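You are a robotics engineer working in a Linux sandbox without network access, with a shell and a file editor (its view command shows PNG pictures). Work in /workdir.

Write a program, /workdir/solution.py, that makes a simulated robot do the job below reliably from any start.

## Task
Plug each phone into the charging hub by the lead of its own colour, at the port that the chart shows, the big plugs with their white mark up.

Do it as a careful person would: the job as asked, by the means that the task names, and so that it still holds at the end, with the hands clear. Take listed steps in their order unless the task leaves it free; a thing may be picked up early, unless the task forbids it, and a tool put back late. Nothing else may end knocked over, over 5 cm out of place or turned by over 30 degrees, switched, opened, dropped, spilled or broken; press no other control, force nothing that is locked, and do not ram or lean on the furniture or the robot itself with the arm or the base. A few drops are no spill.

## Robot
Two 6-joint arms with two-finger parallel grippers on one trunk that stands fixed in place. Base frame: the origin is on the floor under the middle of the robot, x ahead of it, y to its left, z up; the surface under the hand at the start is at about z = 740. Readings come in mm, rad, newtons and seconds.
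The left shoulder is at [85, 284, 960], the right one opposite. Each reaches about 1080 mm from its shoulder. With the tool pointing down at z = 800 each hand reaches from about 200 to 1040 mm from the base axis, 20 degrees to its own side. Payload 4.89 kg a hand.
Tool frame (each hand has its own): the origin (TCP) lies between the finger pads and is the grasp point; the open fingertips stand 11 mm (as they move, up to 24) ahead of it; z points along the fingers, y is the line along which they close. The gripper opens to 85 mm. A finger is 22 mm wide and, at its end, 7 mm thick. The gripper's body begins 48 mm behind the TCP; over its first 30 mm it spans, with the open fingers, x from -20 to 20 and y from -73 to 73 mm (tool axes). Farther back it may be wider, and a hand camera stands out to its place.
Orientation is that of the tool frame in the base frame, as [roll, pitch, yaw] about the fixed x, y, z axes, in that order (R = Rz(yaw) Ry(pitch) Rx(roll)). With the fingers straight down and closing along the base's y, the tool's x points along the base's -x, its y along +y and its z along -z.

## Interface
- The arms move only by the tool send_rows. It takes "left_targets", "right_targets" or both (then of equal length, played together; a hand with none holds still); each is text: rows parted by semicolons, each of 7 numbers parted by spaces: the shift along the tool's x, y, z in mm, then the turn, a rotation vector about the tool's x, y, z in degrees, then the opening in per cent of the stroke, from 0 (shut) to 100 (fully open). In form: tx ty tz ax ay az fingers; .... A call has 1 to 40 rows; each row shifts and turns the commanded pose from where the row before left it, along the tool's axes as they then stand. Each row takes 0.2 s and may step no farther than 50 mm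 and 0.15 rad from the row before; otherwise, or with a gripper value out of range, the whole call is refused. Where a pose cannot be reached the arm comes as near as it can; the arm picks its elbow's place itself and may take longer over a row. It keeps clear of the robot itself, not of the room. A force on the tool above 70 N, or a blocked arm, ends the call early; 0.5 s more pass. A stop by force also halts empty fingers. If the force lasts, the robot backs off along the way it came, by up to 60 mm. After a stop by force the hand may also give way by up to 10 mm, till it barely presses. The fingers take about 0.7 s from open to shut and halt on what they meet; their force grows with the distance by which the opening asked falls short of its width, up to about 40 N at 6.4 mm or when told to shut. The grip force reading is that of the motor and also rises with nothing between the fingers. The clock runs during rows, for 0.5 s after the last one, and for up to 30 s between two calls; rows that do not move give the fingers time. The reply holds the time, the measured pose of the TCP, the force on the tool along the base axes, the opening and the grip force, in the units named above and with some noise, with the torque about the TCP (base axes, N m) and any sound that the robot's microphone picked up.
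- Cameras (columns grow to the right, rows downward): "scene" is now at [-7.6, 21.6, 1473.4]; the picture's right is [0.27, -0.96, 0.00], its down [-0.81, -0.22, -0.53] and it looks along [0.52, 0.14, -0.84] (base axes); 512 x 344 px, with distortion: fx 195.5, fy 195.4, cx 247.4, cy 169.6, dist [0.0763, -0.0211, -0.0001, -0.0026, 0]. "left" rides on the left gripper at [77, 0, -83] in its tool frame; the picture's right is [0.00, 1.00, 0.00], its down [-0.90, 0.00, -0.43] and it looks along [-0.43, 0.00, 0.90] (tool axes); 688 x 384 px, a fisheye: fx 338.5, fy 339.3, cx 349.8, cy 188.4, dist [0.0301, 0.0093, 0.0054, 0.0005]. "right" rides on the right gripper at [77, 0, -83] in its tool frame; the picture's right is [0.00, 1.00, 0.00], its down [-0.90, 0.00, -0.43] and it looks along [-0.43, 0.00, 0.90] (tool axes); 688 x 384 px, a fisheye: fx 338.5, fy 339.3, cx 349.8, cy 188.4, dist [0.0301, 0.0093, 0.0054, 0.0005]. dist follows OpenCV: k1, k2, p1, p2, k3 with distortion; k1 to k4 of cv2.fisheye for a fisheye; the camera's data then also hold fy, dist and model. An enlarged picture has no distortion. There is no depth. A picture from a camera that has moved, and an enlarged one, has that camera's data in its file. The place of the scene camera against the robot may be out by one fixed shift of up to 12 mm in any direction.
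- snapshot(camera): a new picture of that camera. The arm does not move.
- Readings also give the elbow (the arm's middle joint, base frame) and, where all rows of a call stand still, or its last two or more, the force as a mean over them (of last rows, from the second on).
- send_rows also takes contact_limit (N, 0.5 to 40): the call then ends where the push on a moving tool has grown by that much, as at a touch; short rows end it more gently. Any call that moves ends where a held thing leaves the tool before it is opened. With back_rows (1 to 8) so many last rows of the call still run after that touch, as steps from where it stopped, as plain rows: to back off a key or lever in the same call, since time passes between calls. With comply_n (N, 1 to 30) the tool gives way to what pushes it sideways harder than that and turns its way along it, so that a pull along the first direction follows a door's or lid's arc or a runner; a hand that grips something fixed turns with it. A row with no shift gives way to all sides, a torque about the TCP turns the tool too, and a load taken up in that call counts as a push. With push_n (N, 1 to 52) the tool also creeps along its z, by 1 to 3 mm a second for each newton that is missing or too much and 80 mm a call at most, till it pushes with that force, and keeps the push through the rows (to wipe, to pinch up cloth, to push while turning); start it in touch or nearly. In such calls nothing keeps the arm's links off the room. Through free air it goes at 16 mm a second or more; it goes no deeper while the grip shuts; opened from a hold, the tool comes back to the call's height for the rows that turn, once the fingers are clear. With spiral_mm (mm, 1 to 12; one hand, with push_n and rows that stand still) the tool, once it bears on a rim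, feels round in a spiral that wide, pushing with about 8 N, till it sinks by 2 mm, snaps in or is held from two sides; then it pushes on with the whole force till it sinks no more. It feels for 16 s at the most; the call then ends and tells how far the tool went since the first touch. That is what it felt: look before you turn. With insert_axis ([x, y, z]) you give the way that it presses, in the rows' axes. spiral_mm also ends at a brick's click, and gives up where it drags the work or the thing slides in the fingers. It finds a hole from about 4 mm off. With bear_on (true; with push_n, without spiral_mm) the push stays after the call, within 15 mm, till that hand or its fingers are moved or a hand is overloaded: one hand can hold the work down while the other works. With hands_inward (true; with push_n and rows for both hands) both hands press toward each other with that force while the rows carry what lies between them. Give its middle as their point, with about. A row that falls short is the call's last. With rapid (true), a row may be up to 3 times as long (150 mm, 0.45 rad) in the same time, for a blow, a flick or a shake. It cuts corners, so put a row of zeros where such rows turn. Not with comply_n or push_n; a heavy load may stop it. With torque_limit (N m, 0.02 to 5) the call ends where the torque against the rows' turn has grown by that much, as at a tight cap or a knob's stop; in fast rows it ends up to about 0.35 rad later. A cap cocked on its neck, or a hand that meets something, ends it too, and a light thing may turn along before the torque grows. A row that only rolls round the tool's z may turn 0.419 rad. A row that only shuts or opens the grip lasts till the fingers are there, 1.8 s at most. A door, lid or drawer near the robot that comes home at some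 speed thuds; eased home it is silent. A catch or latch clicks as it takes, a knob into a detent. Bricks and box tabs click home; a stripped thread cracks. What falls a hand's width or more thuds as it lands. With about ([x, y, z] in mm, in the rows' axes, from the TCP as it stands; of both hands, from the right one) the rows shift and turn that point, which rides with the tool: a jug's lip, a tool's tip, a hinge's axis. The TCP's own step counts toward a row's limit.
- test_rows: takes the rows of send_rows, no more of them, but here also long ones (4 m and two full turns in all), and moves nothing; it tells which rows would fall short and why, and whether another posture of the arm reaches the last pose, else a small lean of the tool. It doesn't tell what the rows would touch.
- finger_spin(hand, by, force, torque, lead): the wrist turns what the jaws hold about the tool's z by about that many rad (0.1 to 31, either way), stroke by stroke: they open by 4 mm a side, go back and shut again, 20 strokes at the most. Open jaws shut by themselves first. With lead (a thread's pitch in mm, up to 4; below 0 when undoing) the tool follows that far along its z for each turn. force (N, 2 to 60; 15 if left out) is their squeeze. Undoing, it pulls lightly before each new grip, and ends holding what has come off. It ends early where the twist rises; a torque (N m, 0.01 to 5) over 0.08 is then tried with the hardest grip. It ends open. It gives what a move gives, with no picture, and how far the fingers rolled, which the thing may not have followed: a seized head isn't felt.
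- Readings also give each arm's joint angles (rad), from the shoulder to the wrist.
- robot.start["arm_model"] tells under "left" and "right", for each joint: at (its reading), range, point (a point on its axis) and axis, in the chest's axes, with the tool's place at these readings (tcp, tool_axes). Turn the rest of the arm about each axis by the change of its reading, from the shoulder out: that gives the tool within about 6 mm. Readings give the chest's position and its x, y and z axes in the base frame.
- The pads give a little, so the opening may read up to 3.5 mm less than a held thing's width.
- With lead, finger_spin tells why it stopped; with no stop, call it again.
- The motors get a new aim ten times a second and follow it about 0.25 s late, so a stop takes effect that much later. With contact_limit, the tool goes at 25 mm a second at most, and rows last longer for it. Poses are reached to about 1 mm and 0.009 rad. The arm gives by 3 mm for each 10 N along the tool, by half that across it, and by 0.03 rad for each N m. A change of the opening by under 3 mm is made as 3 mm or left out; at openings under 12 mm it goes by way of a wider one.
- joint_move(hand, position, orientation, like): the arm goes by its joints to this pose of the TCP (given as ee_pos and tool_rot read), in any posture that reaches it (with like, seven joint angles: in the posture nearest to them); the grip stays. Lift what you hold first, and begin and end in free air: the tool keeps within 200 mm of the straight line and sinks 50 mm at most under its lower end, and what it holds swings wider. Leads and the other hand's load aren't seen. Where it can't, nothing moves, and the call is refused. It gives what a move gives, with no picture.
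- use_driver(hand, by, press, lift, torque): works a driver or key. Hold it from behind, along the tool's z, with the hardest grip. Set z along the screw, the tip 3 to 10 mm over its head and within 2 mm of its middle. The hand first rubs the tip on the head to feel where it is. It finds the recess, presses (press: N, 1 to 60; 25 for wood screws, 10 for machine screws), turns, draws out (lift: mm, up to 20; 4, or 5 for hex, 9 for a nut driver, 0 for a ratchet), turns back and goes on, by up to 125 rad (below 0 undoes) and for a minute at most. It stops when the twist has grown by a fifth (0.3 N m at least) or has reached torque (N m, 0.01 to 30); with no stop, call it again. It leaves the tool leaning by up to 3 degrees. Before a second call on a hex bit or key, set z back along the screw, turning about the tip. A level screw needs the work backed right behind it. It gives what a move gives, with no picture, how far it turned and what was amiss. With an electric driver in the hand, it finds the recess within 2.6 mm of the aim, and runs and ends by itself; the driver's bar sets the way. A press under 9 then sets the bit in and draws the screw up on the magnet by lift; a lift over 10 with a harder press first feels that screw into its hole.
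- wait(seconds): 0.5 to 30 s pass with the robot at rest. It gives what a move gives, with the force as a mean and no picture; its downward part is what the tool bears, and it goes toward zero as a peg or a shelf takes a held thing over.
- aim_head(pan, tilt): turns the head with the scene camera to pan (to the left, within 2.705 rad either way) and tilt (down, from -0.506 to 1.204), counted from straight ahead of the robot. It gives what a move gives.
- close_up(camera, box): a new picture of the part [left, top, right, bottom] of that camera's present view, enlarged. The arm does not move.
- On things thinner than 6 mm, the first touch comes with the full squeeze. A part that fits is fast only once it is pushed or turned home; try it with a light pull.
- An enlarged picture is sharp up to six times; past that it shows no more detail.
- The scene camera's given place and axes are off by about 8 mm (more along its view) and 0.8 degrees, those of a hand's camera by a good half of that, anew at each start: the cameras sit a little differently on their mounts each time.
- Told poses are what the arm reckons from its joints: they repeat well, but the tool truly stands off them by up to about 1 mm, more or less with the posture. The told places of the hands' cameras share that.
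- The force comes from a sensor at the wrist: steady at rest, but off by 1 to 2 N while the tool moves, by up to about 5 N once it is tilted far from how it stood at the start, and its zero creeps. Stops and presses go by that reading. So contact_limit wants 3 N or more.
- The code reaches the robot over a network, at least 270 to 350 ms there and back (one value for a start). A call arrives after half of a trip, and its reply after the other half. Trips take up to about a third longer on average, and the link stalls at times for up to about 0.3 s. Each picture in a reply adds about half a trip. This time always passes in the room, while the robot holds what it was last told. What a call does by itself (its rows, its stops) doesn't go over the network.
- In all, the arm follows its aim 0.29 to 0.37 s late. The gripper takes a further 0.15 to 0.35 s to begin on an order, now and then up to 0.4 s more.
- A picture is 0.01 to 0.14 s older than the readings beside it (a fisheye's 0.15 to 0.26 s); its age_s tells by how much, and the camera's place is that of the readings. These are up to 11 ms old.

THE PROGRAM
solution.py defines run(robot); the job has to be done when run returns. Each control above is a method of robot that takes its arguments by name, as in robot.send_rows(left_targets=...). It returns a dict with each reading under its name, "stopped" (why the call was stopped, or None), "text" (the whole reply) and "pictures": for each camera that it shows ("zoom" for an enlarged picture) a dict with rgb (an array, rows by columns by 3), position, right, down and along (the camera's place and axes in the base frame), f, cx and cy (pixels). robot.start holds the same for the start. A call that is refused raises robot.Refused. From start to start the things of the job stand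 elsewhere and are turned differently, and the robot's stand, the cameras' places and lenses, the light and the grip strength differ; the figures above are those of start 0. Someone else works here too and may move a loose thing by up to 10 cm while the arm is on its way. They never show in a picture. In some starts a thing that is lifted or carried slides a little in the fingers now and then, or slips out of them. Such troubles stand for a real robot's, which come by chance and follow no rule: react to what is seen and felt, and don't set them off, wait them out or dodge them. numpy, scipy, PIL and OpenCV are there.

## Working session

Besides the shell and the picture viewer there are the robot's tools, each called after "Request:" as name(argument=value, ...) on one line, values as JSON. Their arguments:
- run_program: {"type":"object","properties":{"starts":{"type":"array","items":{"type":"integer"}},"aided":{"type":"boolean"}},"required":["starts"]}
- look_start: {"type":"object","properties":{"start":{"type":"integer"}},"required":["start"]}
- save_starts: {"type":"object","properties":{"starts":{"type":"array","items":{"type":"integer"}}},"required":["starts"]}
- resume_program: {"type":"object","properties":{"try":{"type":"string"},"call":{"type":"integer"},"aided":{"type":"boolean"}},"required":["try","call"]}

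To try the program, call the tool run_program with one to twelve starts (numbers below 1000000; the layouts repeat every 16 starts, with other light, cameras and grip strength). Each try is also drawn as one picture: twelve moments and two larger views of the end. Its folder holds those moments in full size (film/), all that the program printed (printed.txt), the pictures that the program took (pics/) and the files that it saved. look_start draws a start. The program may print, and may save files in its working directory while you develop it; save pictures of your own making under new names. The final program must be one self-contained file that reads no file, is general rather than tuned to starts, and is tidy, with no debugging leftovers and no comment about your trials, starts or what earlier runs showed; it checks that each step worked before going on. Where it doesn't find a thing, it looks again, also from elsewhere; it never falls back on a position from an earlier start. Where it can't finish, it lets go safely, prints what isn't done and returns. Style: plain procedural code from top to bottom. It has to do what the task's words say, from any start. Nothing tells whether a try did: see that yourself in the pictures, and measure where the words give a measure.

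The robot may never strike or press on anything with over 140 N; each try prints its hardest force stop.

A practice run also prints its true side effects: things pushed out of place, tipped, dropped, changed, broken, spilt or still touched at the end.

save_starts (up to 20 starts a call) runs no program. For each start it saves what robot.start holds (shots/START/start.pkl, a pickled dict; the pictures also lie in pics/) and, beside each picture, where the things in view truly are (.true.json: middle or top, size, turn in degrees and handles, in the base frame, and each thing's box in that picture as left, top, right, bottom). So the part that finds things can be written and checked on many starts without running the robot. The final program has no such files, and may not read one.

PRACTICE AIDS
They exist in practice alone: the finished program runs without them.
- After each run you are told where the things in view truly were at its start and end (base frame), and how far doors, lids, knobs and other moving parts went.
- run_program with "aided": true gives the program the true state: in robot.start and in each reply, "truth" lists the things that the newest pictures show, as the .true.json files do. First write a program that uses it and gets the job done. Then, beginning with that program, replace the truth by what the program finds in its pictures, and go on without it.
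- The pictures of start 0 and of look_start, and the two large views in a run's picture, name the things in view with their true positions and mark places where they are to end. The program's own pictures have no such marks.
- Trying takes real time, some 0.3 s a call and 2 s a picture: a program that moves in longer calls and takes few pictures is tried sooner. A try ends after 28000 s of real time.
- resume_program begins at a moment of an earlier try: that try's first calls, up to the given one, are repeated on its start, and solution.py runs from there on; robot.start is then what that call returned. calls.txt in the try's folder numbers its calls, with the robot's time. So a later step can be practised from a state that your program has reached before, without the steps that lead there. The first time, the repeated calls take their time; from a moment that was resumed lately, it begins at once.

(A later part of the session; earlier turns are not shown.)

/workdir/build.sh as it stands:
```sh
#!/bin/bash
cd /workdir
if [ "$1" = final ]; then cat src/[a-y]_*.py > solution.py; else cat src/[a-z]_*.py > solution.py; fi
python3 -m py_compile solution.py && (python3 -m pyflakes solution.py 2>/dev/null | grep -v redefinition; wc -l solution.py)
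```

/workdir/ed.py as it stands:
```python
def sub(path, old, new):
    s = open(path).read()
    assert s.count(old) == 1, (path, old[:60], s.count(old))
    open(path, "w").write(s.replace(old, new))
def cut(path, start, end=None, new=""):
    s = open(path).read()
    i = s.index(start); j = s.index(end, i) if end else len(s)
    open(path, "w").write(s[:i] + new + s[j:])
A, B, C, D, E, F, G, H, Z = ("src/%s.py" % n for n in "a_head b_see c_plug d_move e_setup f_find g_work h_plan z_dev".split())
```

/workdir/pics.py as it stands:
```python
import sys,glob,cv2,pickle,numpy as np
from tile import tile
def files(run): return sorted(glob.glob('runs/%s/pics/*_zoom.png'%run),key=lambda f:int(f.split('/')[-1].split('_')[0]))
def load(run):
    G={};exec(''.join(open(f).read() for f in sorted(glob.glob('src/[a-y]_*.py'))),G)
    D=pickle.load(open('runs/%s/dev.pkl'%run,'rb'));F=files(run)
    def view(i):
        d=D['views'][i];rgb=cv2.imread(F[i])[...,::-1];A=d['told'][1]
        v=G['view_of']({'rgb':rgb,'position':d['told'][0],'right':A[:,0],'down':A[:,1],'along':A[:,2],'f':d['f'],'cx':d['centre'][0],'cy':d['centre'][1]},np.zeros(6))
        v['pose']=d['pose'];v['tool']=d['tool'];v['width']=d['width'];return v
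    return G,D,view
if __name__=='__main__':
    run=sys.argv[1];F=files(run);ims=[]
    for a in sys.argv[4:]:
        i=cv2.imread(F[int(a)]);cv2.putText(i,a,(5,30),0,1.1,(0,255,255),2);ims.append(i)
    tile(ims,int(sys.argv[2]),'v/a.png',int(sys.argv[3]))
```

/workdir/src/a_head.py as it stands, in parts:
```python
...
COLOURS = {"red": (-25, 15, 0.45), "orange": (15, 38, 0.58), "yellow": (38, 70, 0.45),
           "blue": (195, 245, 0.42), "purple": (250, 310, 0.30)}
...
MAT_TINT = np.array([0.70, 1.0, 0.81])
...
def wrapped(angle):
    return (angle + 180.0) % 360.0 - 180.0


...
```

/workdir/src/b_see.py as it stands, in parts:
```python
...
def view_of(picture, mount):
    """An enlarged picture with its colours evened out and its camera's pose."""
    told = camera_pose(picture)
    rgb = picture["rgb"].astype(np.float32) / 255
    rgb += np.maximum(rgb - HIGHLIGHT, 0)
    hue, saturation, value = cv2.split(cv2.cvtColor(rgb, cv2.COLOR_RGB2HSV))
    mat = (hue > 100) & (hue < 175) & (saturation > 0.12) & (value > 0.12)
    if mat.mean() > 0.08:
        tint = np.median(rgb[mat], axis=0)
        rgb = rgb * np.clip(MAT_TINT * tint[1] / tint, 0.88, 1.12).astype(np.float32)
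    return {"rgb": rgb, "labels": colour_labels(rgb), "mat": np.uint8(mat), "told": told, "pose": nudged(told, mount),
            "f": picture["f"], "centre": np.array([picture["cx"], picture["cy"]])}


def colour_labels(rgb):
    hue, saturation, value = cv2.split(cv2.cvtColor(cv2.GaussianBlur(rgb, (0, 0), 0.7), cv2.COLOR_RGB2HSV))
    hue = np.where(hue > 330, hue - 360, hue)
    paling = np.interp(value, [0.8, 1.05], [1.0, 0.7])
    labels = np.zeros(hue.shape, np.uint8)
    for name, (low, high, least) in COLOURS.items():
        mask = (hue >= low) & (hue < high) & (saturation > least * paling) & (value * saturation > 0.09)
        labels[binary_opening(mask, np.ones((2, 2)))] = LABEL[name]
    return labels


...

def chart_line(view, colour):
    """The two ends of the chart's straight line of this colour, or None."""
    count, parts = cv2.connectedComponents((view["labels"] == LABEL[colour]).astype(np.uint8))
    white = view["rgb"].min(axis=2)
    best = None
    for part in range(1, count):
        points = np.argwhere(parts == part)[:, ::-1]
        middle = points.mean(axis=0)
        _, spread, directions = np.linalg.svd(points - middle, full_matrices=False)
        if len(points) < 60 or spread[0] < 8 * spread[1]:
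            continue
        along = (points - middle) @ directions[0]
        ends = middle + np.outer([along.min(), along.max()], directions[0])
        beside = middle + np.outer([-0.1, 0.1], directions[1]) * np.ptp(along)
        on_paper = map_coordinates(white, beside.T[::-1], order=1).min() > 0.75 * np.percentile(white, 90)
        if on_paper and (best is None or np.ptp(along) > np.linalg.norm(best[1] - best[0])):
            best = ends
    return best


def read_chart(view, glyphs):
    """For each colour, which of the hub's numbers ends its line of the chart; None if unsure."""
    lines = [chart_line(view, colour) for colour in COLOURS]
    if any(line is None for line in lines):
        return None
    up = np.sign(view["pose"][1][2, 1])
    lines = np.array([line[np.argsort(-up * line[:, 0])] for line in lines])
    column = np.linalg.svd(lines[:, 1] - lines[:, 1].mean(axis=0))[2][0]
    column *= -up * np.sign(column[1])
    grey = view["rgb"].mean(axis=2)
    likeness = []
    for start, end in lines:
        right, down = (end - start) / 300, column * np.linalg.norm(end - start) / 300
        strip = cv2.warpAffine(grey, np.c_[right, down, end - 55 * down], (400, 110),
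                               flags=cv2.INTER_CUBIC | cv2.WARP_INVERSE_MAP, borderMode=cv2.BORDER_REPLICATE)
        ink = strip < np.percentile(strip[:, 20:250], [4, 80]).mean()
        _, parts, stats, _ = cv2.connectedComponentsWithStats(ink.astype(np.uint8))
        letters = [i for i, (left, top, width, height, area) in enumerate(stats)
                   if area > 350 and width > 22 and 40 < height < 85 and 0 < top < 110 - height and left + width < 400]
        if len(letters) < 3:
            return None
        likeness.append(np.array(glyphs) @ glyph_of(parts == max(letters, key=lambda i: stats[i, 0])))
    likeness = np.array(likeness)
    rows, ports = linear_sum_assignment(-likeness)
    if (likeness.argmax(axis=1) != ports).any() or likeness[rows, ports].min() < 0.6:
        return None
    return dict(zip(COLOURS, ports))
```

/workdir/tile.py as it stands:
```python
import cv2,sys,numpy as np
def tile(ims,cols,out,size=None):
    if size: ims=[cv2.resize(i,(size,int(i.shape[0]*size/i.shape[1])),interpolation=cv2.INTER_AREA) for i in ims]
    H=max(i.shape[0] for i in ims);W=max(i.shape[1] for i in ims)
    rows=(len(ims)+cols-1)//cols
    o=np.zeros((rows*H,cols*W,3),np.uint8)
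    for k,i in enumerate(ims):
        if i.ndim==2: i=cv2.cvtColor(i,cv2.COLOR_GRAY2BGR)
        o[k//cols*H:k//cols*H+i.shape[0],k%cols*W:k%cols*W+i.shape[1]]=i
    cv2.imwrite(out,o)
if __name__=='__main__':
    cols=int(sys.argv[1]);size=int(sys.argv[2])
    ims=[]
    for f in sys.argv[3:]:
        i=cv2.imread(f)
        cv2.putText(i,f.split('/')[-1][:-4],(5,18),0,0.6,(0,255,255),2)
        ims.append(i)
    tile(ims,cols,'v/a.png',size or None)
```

View /workdir/v/a.png

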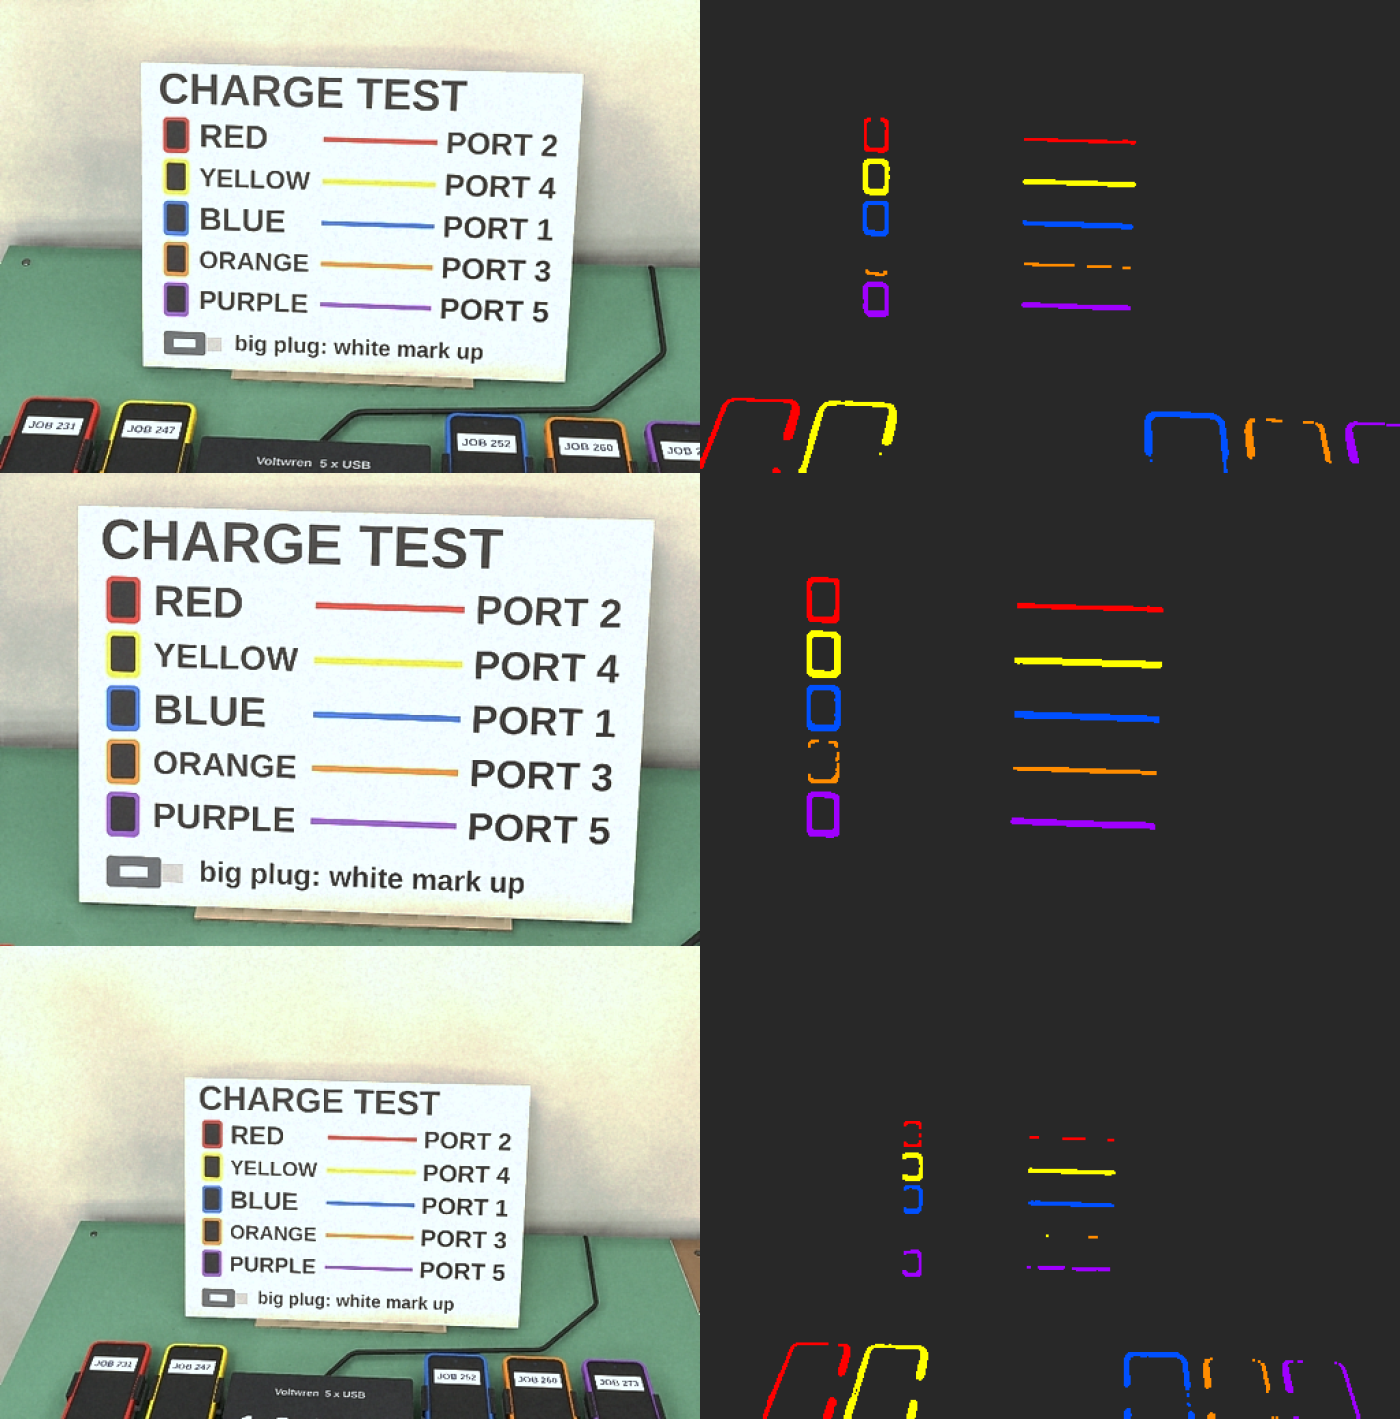

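```bash
cd /workdir && cat > e1.py <<'EOF'
from ed import *
cut(B, "def chart_line(", "    up = np.sign(", '''def chart_lines(view):
    """The two ends of the chart's straight line of each colour, or None."""
    rgb = cv2.GaussianBlur(view["rgb"], (0, 0), 1.0)
    ink = rgb / np.maximum(cv2.morphologyEx(rgb, cv2.MORPH_CLOSE, np.ones((21, 21))), 0.05)
    count, parts = cv2.connectedComponents(np.uint8(np.ptp(ink, axis=2) > 0.2))
    white, lines = rgb.min(axis=2), []
    for part in np.flatnonzero(np.bincount(parts.ravel())[1:] > 60) + 1:
        points = np.argwhere(parts == part)[:, ::-1]
        middle = points.mean(axis=0)
        _, spread, directions = np.linalg.svd(points - middle, full_matrices=False)
        along = (points - middle) @ directions[0]
        beside = middle + np.outer([-0.1, 0.1], directions[1]) * np.ptp(along)
        if spread[0] > 8 * spread[1] and map_coordinates(white, beside.T[::-1], order=1).min() > 0.75 * np.percentile(white, 90):
            hue = cv2.cvtColor(ink[parts == part].mean(axis=0)[None, None], cv2.COLOR_RGB2HSV)[0, 0, 0]
            lines.append((np.ptp(along), hue, middle + np.outer([along.min(), along.max()], directions[0])))
    lines = sorted(lines, key=lambda line: -line[0])[:len(COLOURS)]
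    if len(lines) < len(COLOURS) or lines[-1][0] < 0.8 * lines[0][0]:
        return None
    misfits = np.array([[wrapped(hue - (low + high) / 2) ** 2 for _, hue, _ in lines] for low, high, _ in COLOURS.values()])
    return [lines[i][2] for i in linear_sum_assignment(misfits)[1]]


def read_chart(view, glyphs):
    """For each colour, which of the hub's numbers ends its line of the chart; None if unsure."""
    lines = chart_lines(view)
    if lines is None:
        return None
''')
sub(B, "count, parts = cv2.connectedComponents(np.uint8(np.ptp", "_, parts = cv2.connectedComponents(np.uint8(np.ptp")
sub(B, '''    if mat.mean() > 0.08:
        tint = np.median(rgb[mat], axis=0)
        rgb = rgb * np.clip(MAT_TINT * tint[1] / tint, 0.88, 1.12).astype(np.float32)
    return {"rgb": rgb, "labels": colour_labels(rgb),''', '''    tint = np.median(rgb[mat], axis=0) if mat.mean() > 0.08 else 0.6 * MAT_TINT
    rgb *= np.clip(MAT_TINT * tint[1] / tint, 0.88, 1.12)
    return {"rgb": rgb, "labels": colour_labels(rgb, tint[1]),''')
sub(B, '''def colour_labels(rgb):
''', '''def colour_labels(rgb, mat_brightness):
    """The colour of lead that each pixel has, or 0. What is much brighter than the mat may look paler."""
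''')
sub(B, "np.interp(value, [0.8, 1.05], [1.0, 0.7])", "np.interp(value / mat_brightness, [1.15, 1.4], [1.0, 0.7])")
EOF
python3 e1.py; cat > t14.py <<'EOF'
import pics,cv2,numpy as np,glob,pickle,sys,os
for run in sorted(os.listdir('runs')):
    if not os.path.exists('runs/%s/dev.pkl'%run) or run<'010': continue
    try: G,D,view=pics.load(run)
    except Exception as e: print(run,'noload'); continue
    idx=[i for i,v in enumerate(D['views']) if v['cam']=='scene']
    if len(idx)<2 or len(pics.files(run))!=len(D['views']): print(run,'skip'); continue
    v=view(idx[0]+7)
    for k in range(idx[0]+1,idx[0]+8):
        v=view(k); dg=G['hub_digits'](v,G['find_digits'](v,G['digits_plane'](D['row']),(40,45),range(-6,7,2)))
        if dg: break
    gl=[g for _,_,g in dg]
    out=[]
    for i in idx[1:]:
        r=G['read_chart'](view(i),gl); out.append(None if r is None else ''.join(str(p+1) for p in r.values()))
    print(run,out,end=' | ')
EOF
python3 t14.py
```

```text
010_start0 ['23415', '23415'] | 010_start10 ['23415', '23415'] | 010_start11 ['23415', '23415'] | 010_start12 ['23415', '23415'] | 010_start13 ['23415'] | 010_start2 ['23415'] | 010_start3 ['23415', '23415'] | 010_start5 ['23415'] | 010_start6 ['23415'] | 010_start7 ['23415', '23415'] | 010_start8 ['23415', '23415'] | 010_start9 ['23415', '23415'] | 013_start0 ['23415', '23415'] | 013_start12 ['23415', '23415'] | 013_start14 ['23415', None, '23415', '23415'] | 013_start15 ['23415'] | 013_start2 ['23415'] | 013_start9 ['23415', '23415'] | 014_start0 skip
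014_start12 skip
014_start2 skip
015_start0 ['23415', '23415'] | 015_start10 ['23415', '23415'] | 015_start12 ['23415', '23415'] | 015_start13 ['23415', '23415'] | 015_start14 ['23415', None, '23415', '23415'] | 015_start15 ['23415', '23415'] | 015_start2 ['23415'] | 015_start3 ['23415', '23415'] | 015_start5 ['23415', '23415'] | 015_start7 ['23415', '23415'] | 015_start8 ['23415', '23415'] | 015_start9 ['23415', '23415'] | 016_start17 ['23415'] | 016_start19 ['23415', '23415'] | 016_start20 ['23415', '23415'] | 016_start21 ['23415'] | 016_start22 ['23415', '23415'] | 016_start23 ['23415'] | 016_start25 ['23415', '23415'] | 016_start27 ['23415'] | 017_start17 ['23415'] | 017_start22 ['23415', '23415'] | 017_start24 ['23415'] | 017_start29 ['23415', '23415'] | 017_start30 ['23415', '23415', None, '23415', None] | 017_start31 ['23415'] | 
```

```bash
cd /workdir && ./build.sh && cp -r src src_v019
```

```text
1520 solution.py
```

Request:
run_program(starts=[85,80,54,41,30,68,43,39,35,90,34,44])

```text
start 85: the program ran to its end; ended at 1085 s after 457 calls; force stops 0; side effects: none; picture: runs/022_start85/film.png
truly, at the start (base frame, mm): red lead middle [315.0, 139.0, 742.0]; big red plug middle [421.0, 193.0, 744.0], turned -85.0 degrees; small red plug middle [429.0, 103.0, 744.0], turned -85.0 degrees; yellow lead middle [300.0, -300.0, 742.0]; big yellow plug middle [416.0, -270.0, 744.0], turned -98.0 degrees; small yellow plug middle [403.0, -360.0, 744.0], turned -98.0 degrees; blue lead middle [317.0, 269.0, 742.0]; big blue plug middle [424.0, 322.0, 744.0], turned -86.0 degrees; small blue plug middle [430.0, 232.0, 744.0], turned -86.0 degrees; orange lead middle [336.0, 36.0, 742.0]; big orange plug middle [454.0, 66.0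, 744.0], turned -97.0 degrees; small orange plug middle [437.0, -23.0, 744.0], turned -95.0 degrees; purple lead middle [264.0, -37.0, 743.0]; big purple plug middle [377.0, -2.0, 745.0], turned -97.0 degrees; small purple plug middle [372.0, -94.0, 744.0], turned -96.0 degrees
truly, at the end (base frame, mm): red lead middle [426.0, 186.0, 770.0]; big red plug middle [517.0, 86.0, 772.0], turned -90.0 degrees; small red plug middle [517.0, 290.0, 772.0], turned -90.0 degrees; yellow lead middle [425.0, 107.0, 773.0]; big yellow plug middle [517.0, 14.0, 772.0], turned -90.0 degrees; small yellow plug middle [517.0, 200.0, 772.0], turned -90.0 degrees; blue lead middle [419.0, 10.0, 755.0]; big blue plug middle [517.0, 122.0, 772.0], turned -90.0 degrees; small blue plug middle [517.0, -100.0, 772.0], turned -91.0 degrees; orange lead middle [422.0, -69.0, 755.0]; big orange plug middle [517.0, 50.0, 772.0], turned -90.0 degrees; small orange plug middle [517.0, -190.0, 772.0], turned -90.0 degrees; purple lead middle [426.0, -150.0, 755.0]; big purple plug middle [517.0, -22.0, 772.0], turned -90.0 degrees; small purple plug middle [517.0, -280.0, 772.0], turned -90.0 degrees; boxed phone middle [385.0, -617.0, 748.0], turned 0.0 degrees
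Chart: red 2, orange 3, yellow 4, blue 1, purple 5
All ten plugs are in.
time 1084.6 seated 10 tries {'pur': 3}

start 80: the program ran to its end; ended at 1347 s after 575 calls; force stops 0; side effects: none; picture: runs/022_start80/film.png
truly, at the start (base frame, mm): red lead middle [412.0, 190.0, 744.0]; big red plug middle [515.0, 245.0, 745.0], turned -83.0 degrees; small red plug middle [528.0, 160.0, 745.0], turned -84.0 degrees; yellow lead middle [488.0, -110.0, 742.0]; big yellow plug middle [607.0, -95.0, 744.0], turned -105.0 degrees; small yellow plug middle [583.0, -182.0, 744.0], turned -105.0 degrees; blue lead middle [418.0, 316.0, 742.0]; big blue plug middle [494.0, 409.0, 744.0], turned -61.0 degrees; small blue plug middle [537.0, 330.0, 744.0], turned -61.0 degrees; orange lead middle [467.0, 189.0, 743.0]; big orange plug middle [584.0, 163.0, 744.0], turned -126.0 degrees; small orange plug middle [530.0, 89.0, 744.0], turned -123.0 degrees; purple lead middle [355.0, -21.0, 742.0]; big purple plug middle [442.0, 60.0, 744.0], turned -69.0 degrees; small purple plug middle [474.0, -24.0, 744.0], turned -69.0 degrees
truly, at the end (base frame, mm): red lead middle [521.0, 244.0, 770.0]; big red plug middle [617.0, 136.0, 772.0], turned -91.0 degrees; small red plug middle [617.0, 340.0, 772.0], turned -90.0 degrees; yellow lead middle [538.0, 142.0, 757.0]; big yellow plug middle [617.0, 64.0, 772.0], turned -91.0 degrees; small yellow plug middle [617.0, 250.0, 772.0], turned -89.0 degrees; blue lead middle [519.0, 62.0, 756.0]; big blue plug middle [617.0, 172.0, 772.0], turned -90.0 degrees; small blue plug middle [617.0, -50.0, 772.0], turned -90.0 degrees; orange lead middle [528.0, -31.0, 758.0]; big orange plug middle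 [617.0, 100.0, 772.0], turned -89.0 degrees; small orange plug middle [617.0, -140.0, 772.0], turned -90.0 degrees; purple lead middle [526.0, -100.0, 755.0]; big purple plug middle [617.0, 28.0, 772.0], turned -90.0 degrees; small purple plug middle [617.0, -230.0, 772.0], turned -91.0 degrees; boxed phone middle [485.0, -567.0, 748.0], turned 0.0 degrees
Chart: red 2, orange 3, yellow 4, blue 1, purple 5
All ten plugs are in.
time 1346.9 seated 10 tries {'ora': 6, 'red': 3}

start 54: the program ran to its end; ended at 983 s after 435 calls; force stops 0; side effects: none; picture: runs/022_start54/film.png
truly, at the start (base frame, mm): red lead middle [346.0, 28.0, 742.0]; big red plug middle [455.0, 77.0, 744.0], turned -88.0 degrees; small red plug middle [458.0, -13.0, 744.0], turned -88.0 degrees; yellow lead middle [378.0, -443.0, 742.0]; big yellow plug middle [482.0, -384.0, 744.0], turned -82.0 degrees; small yellow plug middle [494.0, -473.0, 744.0], turned -82.0 degrees; blue lead middle [404.0, 228.0, 742.0]; big blue plug middle [523.0, 241.0, 744.0], turned -106.0 degrees; small blue plug middle [498.0, 155.0, 744.0], turned -106.0 degrees; orange lead middle [343.0, -67.0, 742.0]; big orange plug middle [472.0, -46.0, 744.0], turned -93.0 degrees; small orange plug middle [433.0, -120.0, 744.0], turned -94.0 degrees; purple lead middle [381.0, -185.0, 742.0]; big purple plug middle [499.0, -207.0, 744.0], turned -119.0 degrees; small purple plug middle [449.0, -282.0, 744.0], turned -123.0 degrees; cable packet middle [585.0, -722.0, 750.0], turned -2.0 degrees
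truly, at the end (base frame, mm): red lead middle [475.0, 82.0, 770.0]; big red plug middle [567.0, -13.0, 772.0], turned -91.0 degrees; small red plug middle [566.0, 190.0, 773.0], turned -90.0 degrees; yellow lead middle [486.0, 1.0, 758.0]; big yellow plug middle [567.0, -86.0, 772.0], turned -90.0 degrees; small yellow plug middle [567.0, 100.0, 772.0], turned -88.0 degrees; blue lead middle [469.0, -87.0, 757.0]; big blue plug middle [567.0, 22.0, 772.0], turned -90.0 degrees; small blue plug middle [567.0, -200.0, 772.0], turned -90.0 degrees; orange lead middle [472.0, -170.0, 754.0]; big orange plug middle [567.0, -50.0, 772.0], turned -89.0 degrees; small orange plug middle [567.0, -289.0, 772.0], turned -91.0 degrees; purple lead middle [476.0, -249.0, 758.0]; big purple plug middle [567.0, -122.0, 772.0], turned -90.0 degrees; small purple plug middle [567.0, -380.0, 772.0], turned -90.0 degrees; boxed phone middle [435.0, -717.0, 748.0], turned 0.0 degrees
Chart: red 2, orange 3, yellow 4, blue 1, purple 5
All ten plugs are in.
time 983.0 seated 10 tries {}

start 41: the program ran to its end; ended at 1048 s after 440 calls; force stops 0; side effects: none; picture: runs/022_start41/film.png
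truly, at the start (base frame, mm): red lead middle [292.0, 158.0, 742.0]; big red plug middle [409.0, 185.0, 744.0], turned -99.0 degrees; small red plug middle [394.0, 96.0, 744.0], turned -99.0 degrees; yellow lead middle [306.0, -171.0, 744.0]; big yellow plug middle [416.0, -141.0, 744.0], turned -103.0 degrees; small yellow plug middle [413.0, -236.0, 744.0], turned -101.0 degrees; blue lead middle [381.0, 307.0, 742.0]; big blue plug middle [479.0, 376.0, 744.0], turned -77.0 degrees; small blue plug middle [498.0, 288.0, 744.0], turned -77.0 degrees; orange lead middle [370.0, 115.0, 743.0]; big orange plug middle [486.0, 146.0, 744.0], turned -97.0 degrees; small orange plug middle [475.0, 57.0, 744.0], turned -97.0 degrees; purple lead middle [271.0, -76.0, 742.0]; big purple plug middle [387.0, -71.0, 744.0], turned -110.0 degrees; small purple plug middle [359.0, -164.0, 744.0], turned -112.0 degrees
truly, at the end (base frame, mm): red lead middle [426.0, 182.0, 769.0]; big red plug middle [517.0, 86.0, 772.0], turned -90.0 degrees; small red plug middle [517.0, 290.0, 772.0], turned -90.0 degrees; yellow lead middle [437.0, 100.0, 756.0]; big yellow plug middle [517.0, 14.0, 772.0], turned -90.0 degrees; small yellow plug middle [517.0, 200.0, 772.0], turned -89.0 degrees; blue lead middle [419.0, 12.0, 756.0]; big blue plug middle [517.0, 122.0, 772.0], turned -90.0 degrees; small blue plug middle [517.0, -100.0, 772.0], turned -90.0 degrees; orange lead middle [423.0, -68.0, 755.0]; big orange plug middle [517.0, 50.0, 772.0], turned -90.0 degrees; small orange plug middle [517.0, -190.0, 772.0], turned -90.0 degrees; purple lead middle [426.0, -150.0, 756.0]; big purple plug middle [517.0, -22.0, 772.0], turned -90.0 degrees; small purple plug middle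 [517.0, -280.0, 772.0], turned -90.0 degrees; boxed phone middle [385.0, -617.0, 748.0], turned 0.0 degrees
Chart: red 2, orange 3, yellow 4, blue 1, purple 5
All ten plugs are in.
time 1047.8 seated 10 tries {}

start 30: the program ran to its end; ended at 1012 s after 431 calls; force stops 0; side effects: none; picture: runs/022_start30/film.png
truly, at the start (base frame, mm): red lead middle [317.0, 214.0, 742.0]; big red plug middle [434.0, 187.0, 744.0], turned -125.0 degrees; small red plug middle [382.0, 113.0, 744.0], turned -125.0 degrees; yellow lead middle [371.0, -309.0, 742.0]; big yellow plug middle [488.0, -282.0, 744.0], turned -99.0 degrees; small yellow plug middle [474.0, -371.0, 744.0], turned -99.0 degrees; blue lead middle [319.0, 305.0, 744.0]; big blue plug middle [439.0, 330.0, 744.0], turned -96.0 degrees; small blue plug middle [419.0, 257.0, 744.0], turned -92.0 degrees; orange lead middle [361.0, 59.0, 742.0]; big orange plug middle [484.0, 61.0, 744.0], turned -116.0 degrees; small orange plug middle [445.0, -20.0, 744.0], turned -116.0 degrees; purple lead middle [317.0, -145.0, 742.0]; big purple plug middle [429.0, -102.0, 744.0], turned -91.0 degrees; small purple plug middle [427.0, -192.0, 744.0], turned -91.0 degrees
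truly, at the end (base frame, mm): red lead middle [433.0, 197.0, 770.0]; big red plug middle [517.0, 86.0, 772.0], turned -91.0 degrees; small red plug middle [517.0, 290.0, 772.0], turned -89.0 degrees; yellow lead middle [435.0, 99.0, 758.0]; big yellow plug middle [517.0, 14.0, 772.0], turned -90.0 degrees; small yellow plug middle [517.0, 200.0, 772.0], turned -89.0 degrees; blue lead middle [419.0, 13.0, 757.0]; big blue plug middle [517.0, 122.0, 772.0], turned -90.0 degrees; small blue plug middle [517.0, -100.0, 772.0], turned -90.0 degrees; orange lead middle [423.0, -75.0, 754.0]; big orange plug middle [517.0, 50.0, 772.0], turned -90.0 degrees; small orange plug middle [517.0, -190.0, 772.0], turned -91.0 degrees; purple lead middle [427.0, -150.0, 757.0]; big purple plug middle [517.0, -22.0, 772.0], turned -90.0 degrees; small purple plug middle [517.0, -280.0, 772.0], turned -90.0 degrees; boxed phone middle [385.0, -617.0, 748.0], turned 0.0 degrees
Chart: red 2, orange 3, yellow 4, blue 1, purple 5
All ten plugs are in.
time 1012.0 seated 10 tries {}

start 68: the program ran to its end; ended at 990 s after 429 calls; force stops 0; side effects: none; picture: runs/022_start68/film.png
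truly, at the start (base frame, mm): red lead middle [334.0, 161.0, 742.0]; big red plug middle [452.0, 141.0, 744.0], turned -122.0 degrees; small red plug middle [404.0, 64.0, 744.0], turned -122.0 degrees; yellow lead middle [379.0, -277.0, 742.0]; big yellow plug middle [498.0, -295.0, 744.0], turned -121.0 degrees; small yellow plug middle [451.0, -372.0, 744.0], turned -121.0 degrees; blue lead middle [315.0, 306.0, 742.0]; big blue plug middle [433.0, 288.0, 744.0], turned -120.0 degrees; small blue plug middle [387.0, 211.0, 744.0], turned -120.0 degrees; orange lead middle [282.0, -33.0, 744.0]; big orange plug middle [427.0, -1.0, 744.0], turned -94.0 degrees; small orange plug middle [336.0, -142.0, 745.0], turned -120.0 degrees; purple lead middle [284.0, -126.0, 742.0]; big purple plug middle [371.0, -40.0, 744.0], turned -70.0 degrees; small purple plug middle [403.0, -135.0, 744.0], turned -70.0 degrees
truly, at the end (base frame, mm): red lead middle [431.0, 144.0, 770.0]; big red plug middle [517.0, 36.0, 772.0], turned -91.0 degrees; small red plug middle [517.0, 240.0, 772.0], turned -89.0 degrees; yellow lead middle [437.0, 51.0, 759.0]; big yellow plug middle [517.0, -36.0, 772.0], turned -90.0 degrees; small yellow plug middle [517.0, 150.0, 772.0], turned -89.0 degrees; blue lead middle [419.0, -38.0, 757.0]; big blue plug middle [517.0, 72.0, 772.0], turned -89.0 degrees; small blue plug middle [517.0, -150.0, 772.0], turned -90.0 degrees; orange lead middle [422.0, -121.0, 754.0]; big orange plug middle [517.0, 0.0, 772.0], turned -89.0 degrees; small orange plug middle [517.0, -240.0, 772.0], turned -91.0 degrees; purple lead middle [426.0, -200.0, 756.0]; big purple plug middle [515.0, -73.0, 772.0], turned -87.0 degrees; small purple plug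 middle [517.0, -330.0, 772.0], turned -90.0 degrees; boxed phone middle [385.0, -667.0, 748.0], turned 0.0 degrees
Chart: red 2, orange 3, yellow 4, blue 1, purple 5
All ten plugs are in.
time 989.4 seated 10 tries {}

start 43: the program ran to its end; ended at 1089 s after 475 calls; force stops 0; side effects: none; picture: runs/022_start43/film.png
truly, at the start (base frame, mm): red lead middle [279.0, 133.0, 742.0]; big red plug middle [398.0, 150.0, 744.0], turned -104.0 degrees; small red plug middle [376.0, 63.0, 744.0], turned -104.0 degrees; yellow lead middle [376.0, -228.0, 742.0]; big yellow plug middle [480.0, -169.0, 744.0], turned -83.0 degrees; small yellow plug middle [491.0, -258.0, 744.0], turned -83.0 degrees; blue lead middle [304.0, 315.0, 742.0]; big blue plug middle [392.0, 395.0, 744.0], turned -70.0 degrees; small blue plug middle [423.0, 311.0, 744.0], turned -70.0 degrees; orange lead middle [367.0, -28.0, 742.0]; big orange plug middle [482.0, 4.0, 744.0], turned -96.0 degrees; small orange plug middle [472.0, -85.0, 744.0], turned -96.0 degrees; purple lead middle [292.0, -61.0, 743.0]; big purple plug middle [411.0, -57.0, 744.0], turned -110.0 degrees; small purple plug middle [380.0, -141.0, 744.0], turned -110.0 degrees
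truly, at the end (base frame, mm): red lead middle [425.0, 231.0, 769.0]; big red plug middle [517.0, 136.0, 772.0], turned -90.0 degrees; small red plug middle [517.0, 340.0, 772.0], turned -89.0 degrees; yellow lead middle [430.0, 149.0, 767.0]; big yellow plug middle [517.0, 64.0, 772.0], turned -91.0 degrees; small yellow plug middle [517.0, 250.0, 772.0], turned -89.0 degrees; blue lead middle [419.0, 62.0, 755.0]; big blue plug middle [517.0, 172.0, 772.0], turned -90.0 degrees; small blue plug middle [517.0, -49.0, 772.0], turned -91.0 degrees; orange lead middle [422.0, -18.0, 755.0]; big orange plug middle [517.0, 100.0, 772.0], turned -89.0 degrees; small orange plug middle [517.0, -140.0, 772.0], turned -91.0 degrees; purple lead middle [426.0, -101.0, 758.0]; big purple plug middle [517.0, 28.0, 772.0], turned -90.0 degrees; small purple plug middle [517.0, -230.0, 772.0], turned -90.0 degrees; boxed phone middle [385.0, -567.0, 748.0], turned 0.0 degrees
Chart: red 2, orange 3, yellow 4, blue 1, purple 5
All ten plugs are in.
time 1089.0 seated 10 tries {'pur': 3}

start 39: the program ran to its end; ended at 1090 s after 474 calls; force stops 0; side effects: none; picture: runs/022_start39/film.png
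truly, at the start (base frame, mm): red lead middle [354.0, 238.0, 742.0]; big red plug middle [472.0, 216.0, 744.0], turned -123.0 degrees; small red plug middle [423.0, 140.0, 744.0], turned -123.0 degrees; yellow lead middle [284.0, -120.0, 739.0]; big yellow plug middle [393.0, -70.0, 744.0], turned -88.0 degrees; small yellow plug middle [395.0, -164.0, 745.0], turned -88.0 degrees; blue lead middle [414.0, 294.0, 742.0]; big blue plug middle [497.0, 324.0, 744.0], turned -66.0 degrees; small blue plug middle [534.0, 242.0, 744.0], turned -66.0 degrees; orange lead middle [379.0, 91.0, 742.0]; big orange plug middle [502.0, 108.0, 744.0], turned -110.0 degrees; small orange plug middle [472.0, 23.0, 744.0], turned -110.0 degrees; purple lead middle [430.0, -178.0, 742.0]; big purple plug middle [529.0, -111.0, 744.0], turned -78.0 degrees; small purple plug middle [547.0, -199.0, 744.0], turned -78.0 degrees
truly, at the end (base frame, mm): red lead middle [482.0, 246.0, 771.0]; big red plug middle [567.0, 136.0, 772.0], turned -90.0 degrees; small red plug middle [567.0, 340.0, 772.0], turned -90.0 degrees; yellow lead middle [489.0, 165.0, 760.0]; big yellow plug middle [567.0, 64.0, 772.0], turned -91.0 degrees; small yellow plug middle [567.0, 250.0, 772.0], turned -90.0 degrees; blue lead middle [475.0, 78.0, 753.0]; big blue plug middle [567.0, 172.0, 772.0], turned -89.0 degrees; small blue plug middle [567.0, -50.0, 772.0], turned -90.0 degrees; orange lead middle [472.0, -23.0, 755.0]; big orange plug middle [567.0, 100.0, 772.0], turned -89.0 degrees; small orange plug middle [567.0, -140.0, 772.0], turned -90.0 degrees; purple lead middle [476.0, -102.0, 756.0]; big purple plug middle [567.0, 28.0, 772.0], turned -89.0 degrees; small purple plug middle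 [567.0, -230.0, 772.0], turned -90.0 degrees; boxed phone middle [435.0, -567.0, 748.0], turned 0.0 degrees
Chart: red 2, orange 3, yellow 4, blue 1, purple 5
All ten plugs are in.
time 1089.7 seated 10 tries {'ora': 3}

start 35: the program ran to its end; ended at 1004 s after 437 calls; force stops 0; side effects: none; picture: runs/022_start35/film.png
truly, at the start (base frame, mm): red lead middle [293.0, 137.0, 742.0]; big red plug middle [407.0, 172.0, 744.0], turned -95.0 degrees; small red plug middle [399.0, 82.0, 744.0], turned -95.0 degrees; yellow lead middle [293.0, -168.0, 744.0]; big yellow plug middle [411.0, -144.0, 744.0], turned -100.0 degrees; small yellow plug middle [394.0, -232.0, 744.0], turned -101.0 degrees; blue lead middle [383.0, 250.0, 742.0]; big blue plug middle [494.0, 295.0, 744.0], turned -90.0 degrees; small blue plug middle [493.0, 205.0, 744.0], turned -90.0 degrees; orange lead middle [345.0, 38.0, 742.0]; big orange plug middle [467.0, 61.0, 744.0], turned -107.0 degrees; small orange plug middle [440.0, -25.0, 744.0], turned -107.0 degrees; purple lead middle [354.0, -131.0, 742.0]; big purple plug middle [467.0, -91.0, 744.0], turned -93.0 degrees; small purple plug middle [462.0, -181.0, 744.0], turned -93.0 degrees
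truly, at the end (base frame, mm): red lead middle [424.0, 185.0, 770.0]; big red plug middle [517.0, 86.0, 772.0], turned -90.0 degrees; small red plug middle [517.0, 290.0, 771.0], turned -90.0 degrees; yellow lead middle [439.0, 102.0, 755.0]; big yellow plug middle [517.0, 14.0, 772.0], turned -91.0 degrees; small yellow plug middle [517.0, 200.0, 772.0], turned -89.0 degrees; blue lead middle [419.0, 11.0, 755.0]; big blue plug middle [517.0, 122.0, 772.0], turned -90.0 degrees; small blue plug middle [517.0, -100.0, 772.0], turned -90.0 degrees; orange lead middle [423.0, -76.0, 755.0]; big orange plug middle [517.0, 50.0, 772.0], turned -90.0 degrees; small orange plug middle [517.0, -190.0, 772.0], turned -91.0 degrees; purple lead middle [426.0, -150.0, 759.0]; big purple plug middle [517.0, -22.0, 772.0], turned -90.0 degrees; small purple plug middle [517.0, -280.0, 773.0], turned -90.0 degrees; boxed phone middle [385.0, -617.0, 748.0], turned 0.0 degrees
Chart: red 2, orange 3, yellow 4, blue 1, purple 5
All ten plugs are in.
time 1003.4 seated 10 tries {}

start 90: the program ran to its end; ended at 1335 s after 597 calls; force stops 0; side effects: none; picture: runs/022_start90/film.png
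truly, at the start (base frame, mm): red lead middle [298.0, 113.0, 744.0]; big red plug middle [420.0, 100.0, 745.0], turned -119.0 degrees; small red plug middle [365.0, 12.0, 745.0], turned -121.0 degrees; yellow lead middle [260.0, -218.0, 742.0]; big yellow plug middle [380.0, -213.0, 744.0], turned -110.0 degrees; small yellow plug middle [349.0, -298.0, 744.0], turned -110.0 degrees; blue lead middle [351.0, 182.0, 743.0]; big blue plug middle [411.0, 285.0, 744.0], turned -52.0 degrees; small blue plug middle [466.0, 214.0, 744.0], turned -52.0 degrees; orange lead middle [353.0, 6.0, 742.0]; big orange plug middle [465.0, 47.0, 744.0], turned -92.0 degrees; small orange plug middle [462.0, -43.0, 744.0], turned -92.0 degrees; purple lead middle [282.0, -113.0, 742.0]; big purple plug middle [391.0, -63.0, 744.0], turned -87.0 degrees; small purple plug middle [395.0, -153.0, 744.0], turned -87.0 degrees
truly, at the end (base frame, mm): red lead middle [434.0, 185.0, 761.0]; big red plug middle [516.0, 87.0, 772.0], turned -94.0 degrees; small red plug middle [517.0, 290.0, 772.0], turned -90.0 degrees; yellow lead middle [437.0, 98.0, 758.0]; big yellow plug middle [517.0, 14.0, 772.0], turned -91.0 degrees; small yellow plug middle [517.0, 200.0, 772.0], turned -89.0 degrees; blue lead middle [419.0, 13.0, 756.0]; big blue plug middle [517.0, 122.0, 772.0], turned -90.0 degrees; small blue plug middle [517.0, -100.0, 772.0], turned -90.0 degrees; orange lead middle [423.0, -69.0, 754.0]; big orange plug middle [517.0, 50.0, 772.0], turned -90.0 degrees; small orange plug middle [517.0, -190.0, 772.0], turned -91.0 degrees; purple lead middle [426.0, -150.0, 758.0]; big purple plug middle [517.0, -22.0, 772.0], turned -90.0 degrees; small purple plug middle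 [517.0, -280.0, 772.0], turned -91.0 degrees; boxed phone middle [385.0, -617.0, 748.0], turned 0.0 degrees
Chart: red 2, orange 3, yellow 4, blue 1, purple 5
All ten plugs are in.
time 1334.8 seated 10 tries {'red': 3, 'pur': 4, 'blu': 4}

start 34: the program ran to its end; ended at 1014 s after 429 calls; force stops 0; side effects: none; picture: runs/022_start34/film.png
truly, at the start (base frame, mm): red lead middle [428.0, 98.0, 742.0]; big red plug middle [545.0, 124.0, 744.0], turned -99.0 degrees; small red plug middle [530.0, 36.0, 744.0], turned -99.0 degrees; yellow lead middle [409.0, -285.0, 743.0]; big yellow plug middle [525.0, -311.0, 745.0], turned -124.0 degrees; small yellow plug middle [474.0, -385.0, 744.0], turned -124.0 degrees; blue lead middle [382.0, 290.0, 742.0]; big blue plug middle [499.0, 264.0, 744.0], turned -125.0 degrees; small blue plug middle [447.0, 190.0, 744.0], turned -125.0 degrees; orange lead middle [382.0, -113.0, 742.0]; big orange plug middle [444.0, -11.0, 744.0], turned -53.0 degrees; small orange plug middle [498.0, -83.0, 744.0], turned -53.0 degrees; purple lead middle [420.0, -258.0, 744.0]; big purple plug middle [506.0, -177.0, 744.0], turned -70.0 degrees; small purple plug middle [541.0, -261.0, 744.0], turned -69.0 degrees
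truly, at the end (base frame, mm): red lead middle [476.0, 139.0, 770.0]; big red plug middle [567.0, 37.0, 772.0], turned -91.0 degrees; small red plug middle [567.0, 240.0, 772.0], turned -90.0 degrees; yellow lead middle [475.0, 55.0, 773.0]; big yellow plug middle [567.0, -35.0, 772.0], turned -90.0 degrees; small yellow plug middle [567.0, 150.0, 772.0], turned -90.0 degrees; blue lead middle [469.0, -39.0, 755.0]; big blue plug middle [567.0, 72.0, 772.0], turned -89.0 degrees; small blue plug middle [567.0, -149.0, 772.0], turned -92.0 degrees; orange lead middle [472.0, -117.0, 754.0]; big orange plug middle [567.0, 0.0, 772.0], turned -89.0 degrees; small orange plug middle [566.0, -239.0, 771.0], turned -92.0 degrees; purple lead middle [477.0, -203.0, 755.0]; big purple plug middle [567.0, -72.0, 772.0], turned -89.0 degrees; small purple plug middle [567.0, -329.0, 772.0], turned -91.0 degrees; boxed phone middle [435.0, -667.0, 748.0], turned 0.0 degrees
Chart: red 2, orange 3, yellow 4, blue 1, purple 5
All ten plugs are in.
time 1014.1 seated 10 tries {}

start 44: the program ran to its end; ended at 1086 s after 465 calls; force stops 0; side effects: none; picture: runs/022_start44/film.png
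truly, at the start (base frame, mm): red lead middle [426.0, 220.0, 743.0]; big red plug middle [548.0, 224.0, 744.0], turned -115.0 degrees; small red plug middle [510.0, 143.0, 744.0], turned -115.0 degrees; yellow lead middle [346.0, -105.0, 742.0]; big yellow plug middle [465.0, -97.0, 744.0], turned -108.0 degrees; small yellow plug middle [436.0, -182.0, 744.0], turned -108.0 degrees; blue lead middle [341.0, 221.0, 742.0]; big blue plug middle [440.0, 288.0, 744.0], turned -78.0 degrees; small blue plug middle [458.0, 200.0, 744.0], turned -78.0 degrees; orange lead middle [400.0, 47.0, 742.0]; big orange plug middle [513.0, 83.0, 744.0], turned -95.0 degrees; small orange plug middle [506.0, -7.0, 744.0], turned -95.0 degrees; purple lead middle [401.0, 32.0, 742.0]; big purple plug middle [520.0, 37.0, 744.0], turned -109.0 degrees; small purple plug middle [490.0, -48.0, 744.0], turned -110.0 degrees
truly, at the end (base frame, mm): red lead middle [476.0, 235.0, 771.0]; big red plug middle [567.0, 136.0, 772.0], turned -90.0 degrees; small red plug middle [567.0, 340.0, 772.0], turned -89.0 degrees; yellow lead middle [487.0, 148.0, 758.0]; big yellow plug middle [567.0, 64.0, 772.0], turned -91.0 degrees; small yellow plug middle [567.0, 250.0, 772.0], turned -89.0 degrees; blue lead middle [468.0, 63.0, 757.0]; big blue plug middle [567.0, 172.0, 772.0], turned -90.0 degrees; small blue plug middle [567.0, -50.0, 772.0], turned -90.0 degrees; orange lead middle [472.0, -19.0, 756.0]; big orange plug middle [567.0, 100.0, 772.0], turned -90.0 degrees; small orange plug middle [567.0, -140.0, 772.0], turned -90.0 degrees; purple lead middle [476.0, -102.0, 755.0]; big purple plug middle [567.0, 28.0, 772.0], turned -90.0 degrees; small purple plug middle [567.0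, -230.0, 772.0], turned -90.0 degrees; boxed phone middle [435.0, -567.0, 748.0], turned 0.0 degrees
Chart: red 2, orange 3, yellow 4, blue 1, purple 5
All ten plugs are in.
time 1085.6 seated 10 tries {'ora': 3}
```

```bash
cd /workdir && python3 steps.py 022_start68,022_start90; grep -n "heard" runs/022_start68/dev.txt | grep -v snap | cut -c1-200;  grep -n "heard" runs/022_start90/dev.txt | grep -v snap | cut -c1-200
```

```text
== 022_start68
75 m0 ora.b [-105 3 1] R:b z6 -3 0 0 h(b2 rdy) far[-125 -285 -54] pushT IN
175 m1 ora.s [-122 -279 -69] R:s z4 -67 -3 1 h(b2 rdy) pushT IN
241 m2 red.b [-79 145 -29] L:b z3 -31 0 0 h(b2 rdy) far[-252 -123 -104] pushT IN
343 m3 red.s [-254 -128 -99] L:s z3 -101 -3 1 h(b2 rdy) pushT IN
421 m4 yel.b [-33 -291 -29] R:b z5 -30 0 0 h(b2 rdy) far[-145 -286 -74] pushT IN
532 m5 yel.s [-146 -293 -69] R:s z4 -70 0 1 h(b2 rdy) pushT IN
611 m6 pur.b [-159 -37 21] R:b z4 20 0 0 h(b2 rdy) far[-145 -322 -74] pushT IN
704 m7 pur.s [-172 -344 -69] R:s z4 -74 -1 1 h(b2 rdy) pushT IN
770 m8 blu.b [-97 293 -29] L:b z3 -30 0 0 h(b2 rdy) far[-222 -135 -89] pushT IN
874 m9 blu.s [-223 -135 -89] R:s z4 -87 0 0 h(b2 rdy) pushT IN
== 022_start90
73 m0 red.b [-110 50 -30] R:b z5 -29 -2 0 h(b2 rdy) far[-89 -261 -55] pushT IN
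172 m1 red.s [-94 -260 -70] R:s z4 -70 -3 1 h(b2 rdy) pushT IN
255 m2 pur.b [-137 -114 0] R:b z4 2 0 0 h(b2 rdy) NOGRIP
289 m3 pur.b [-137 -114 0] R:b z4 2 0 0 h(b-7) far[-148 238 5] lay[-148 238 5]
375 m4 blu.b [-133 97 60] L:b z3 64 0 0 h(b-2) far[-148 286 5] LIFTSTOP LIFTSTOP LIFTSTOP LIFTSTOP NOHANG lay[-133 97 60]
460 m5 blu.b [-142 85 50] L:b z3 54 -5 0 h(b16 bo35) POP far[-148 286 5] lay[-148 286 5] UNSEATED(red.s)
567 m6 red.s [-41 230 30] L:s z2 31 -1 -1 h(b2 rdy) pushT IN
629 m7 ora.b [-65 -4 0] L:b z3 -3 0 0 h(b2 rdy) far[-89 -249 -55] pushT IN
728 m8 ora.s [-92 -252 -50] R:s z4 -52 0 0 h(b2 rdy) pushT IN
791 m9 yel.b [-149 -263 -20] R:b z4 -20 0 0 h(b2 rdy) far[-210 -255 -90] pushF pushT IN
893 m10 yel.s [-213 -261 -90] R:s z4 -87 0 1 h(b2 rdy) pushT IN
971 m11 blu.b [-147 288 0] L:b z6 6 -12 -1 h(b2 rdy) far[-210 -147 -90] pushT IN
1063 m12 blu.s [-207 -143 -80] L:s z3 -84 -3 -2 h(b2 rdy) pushT IN
1129 m13 pur.b [-141 219 20] L:b z4 18 -4 0 h(b2 rdy) far[-210 -291 -90] pushT IN
1224 m14 pur.s [-214 -291 -90] R:s z4 -86 0 2 h(b2 rdy) pushT IN
174: 489.4        heard ['heard: pop']
```

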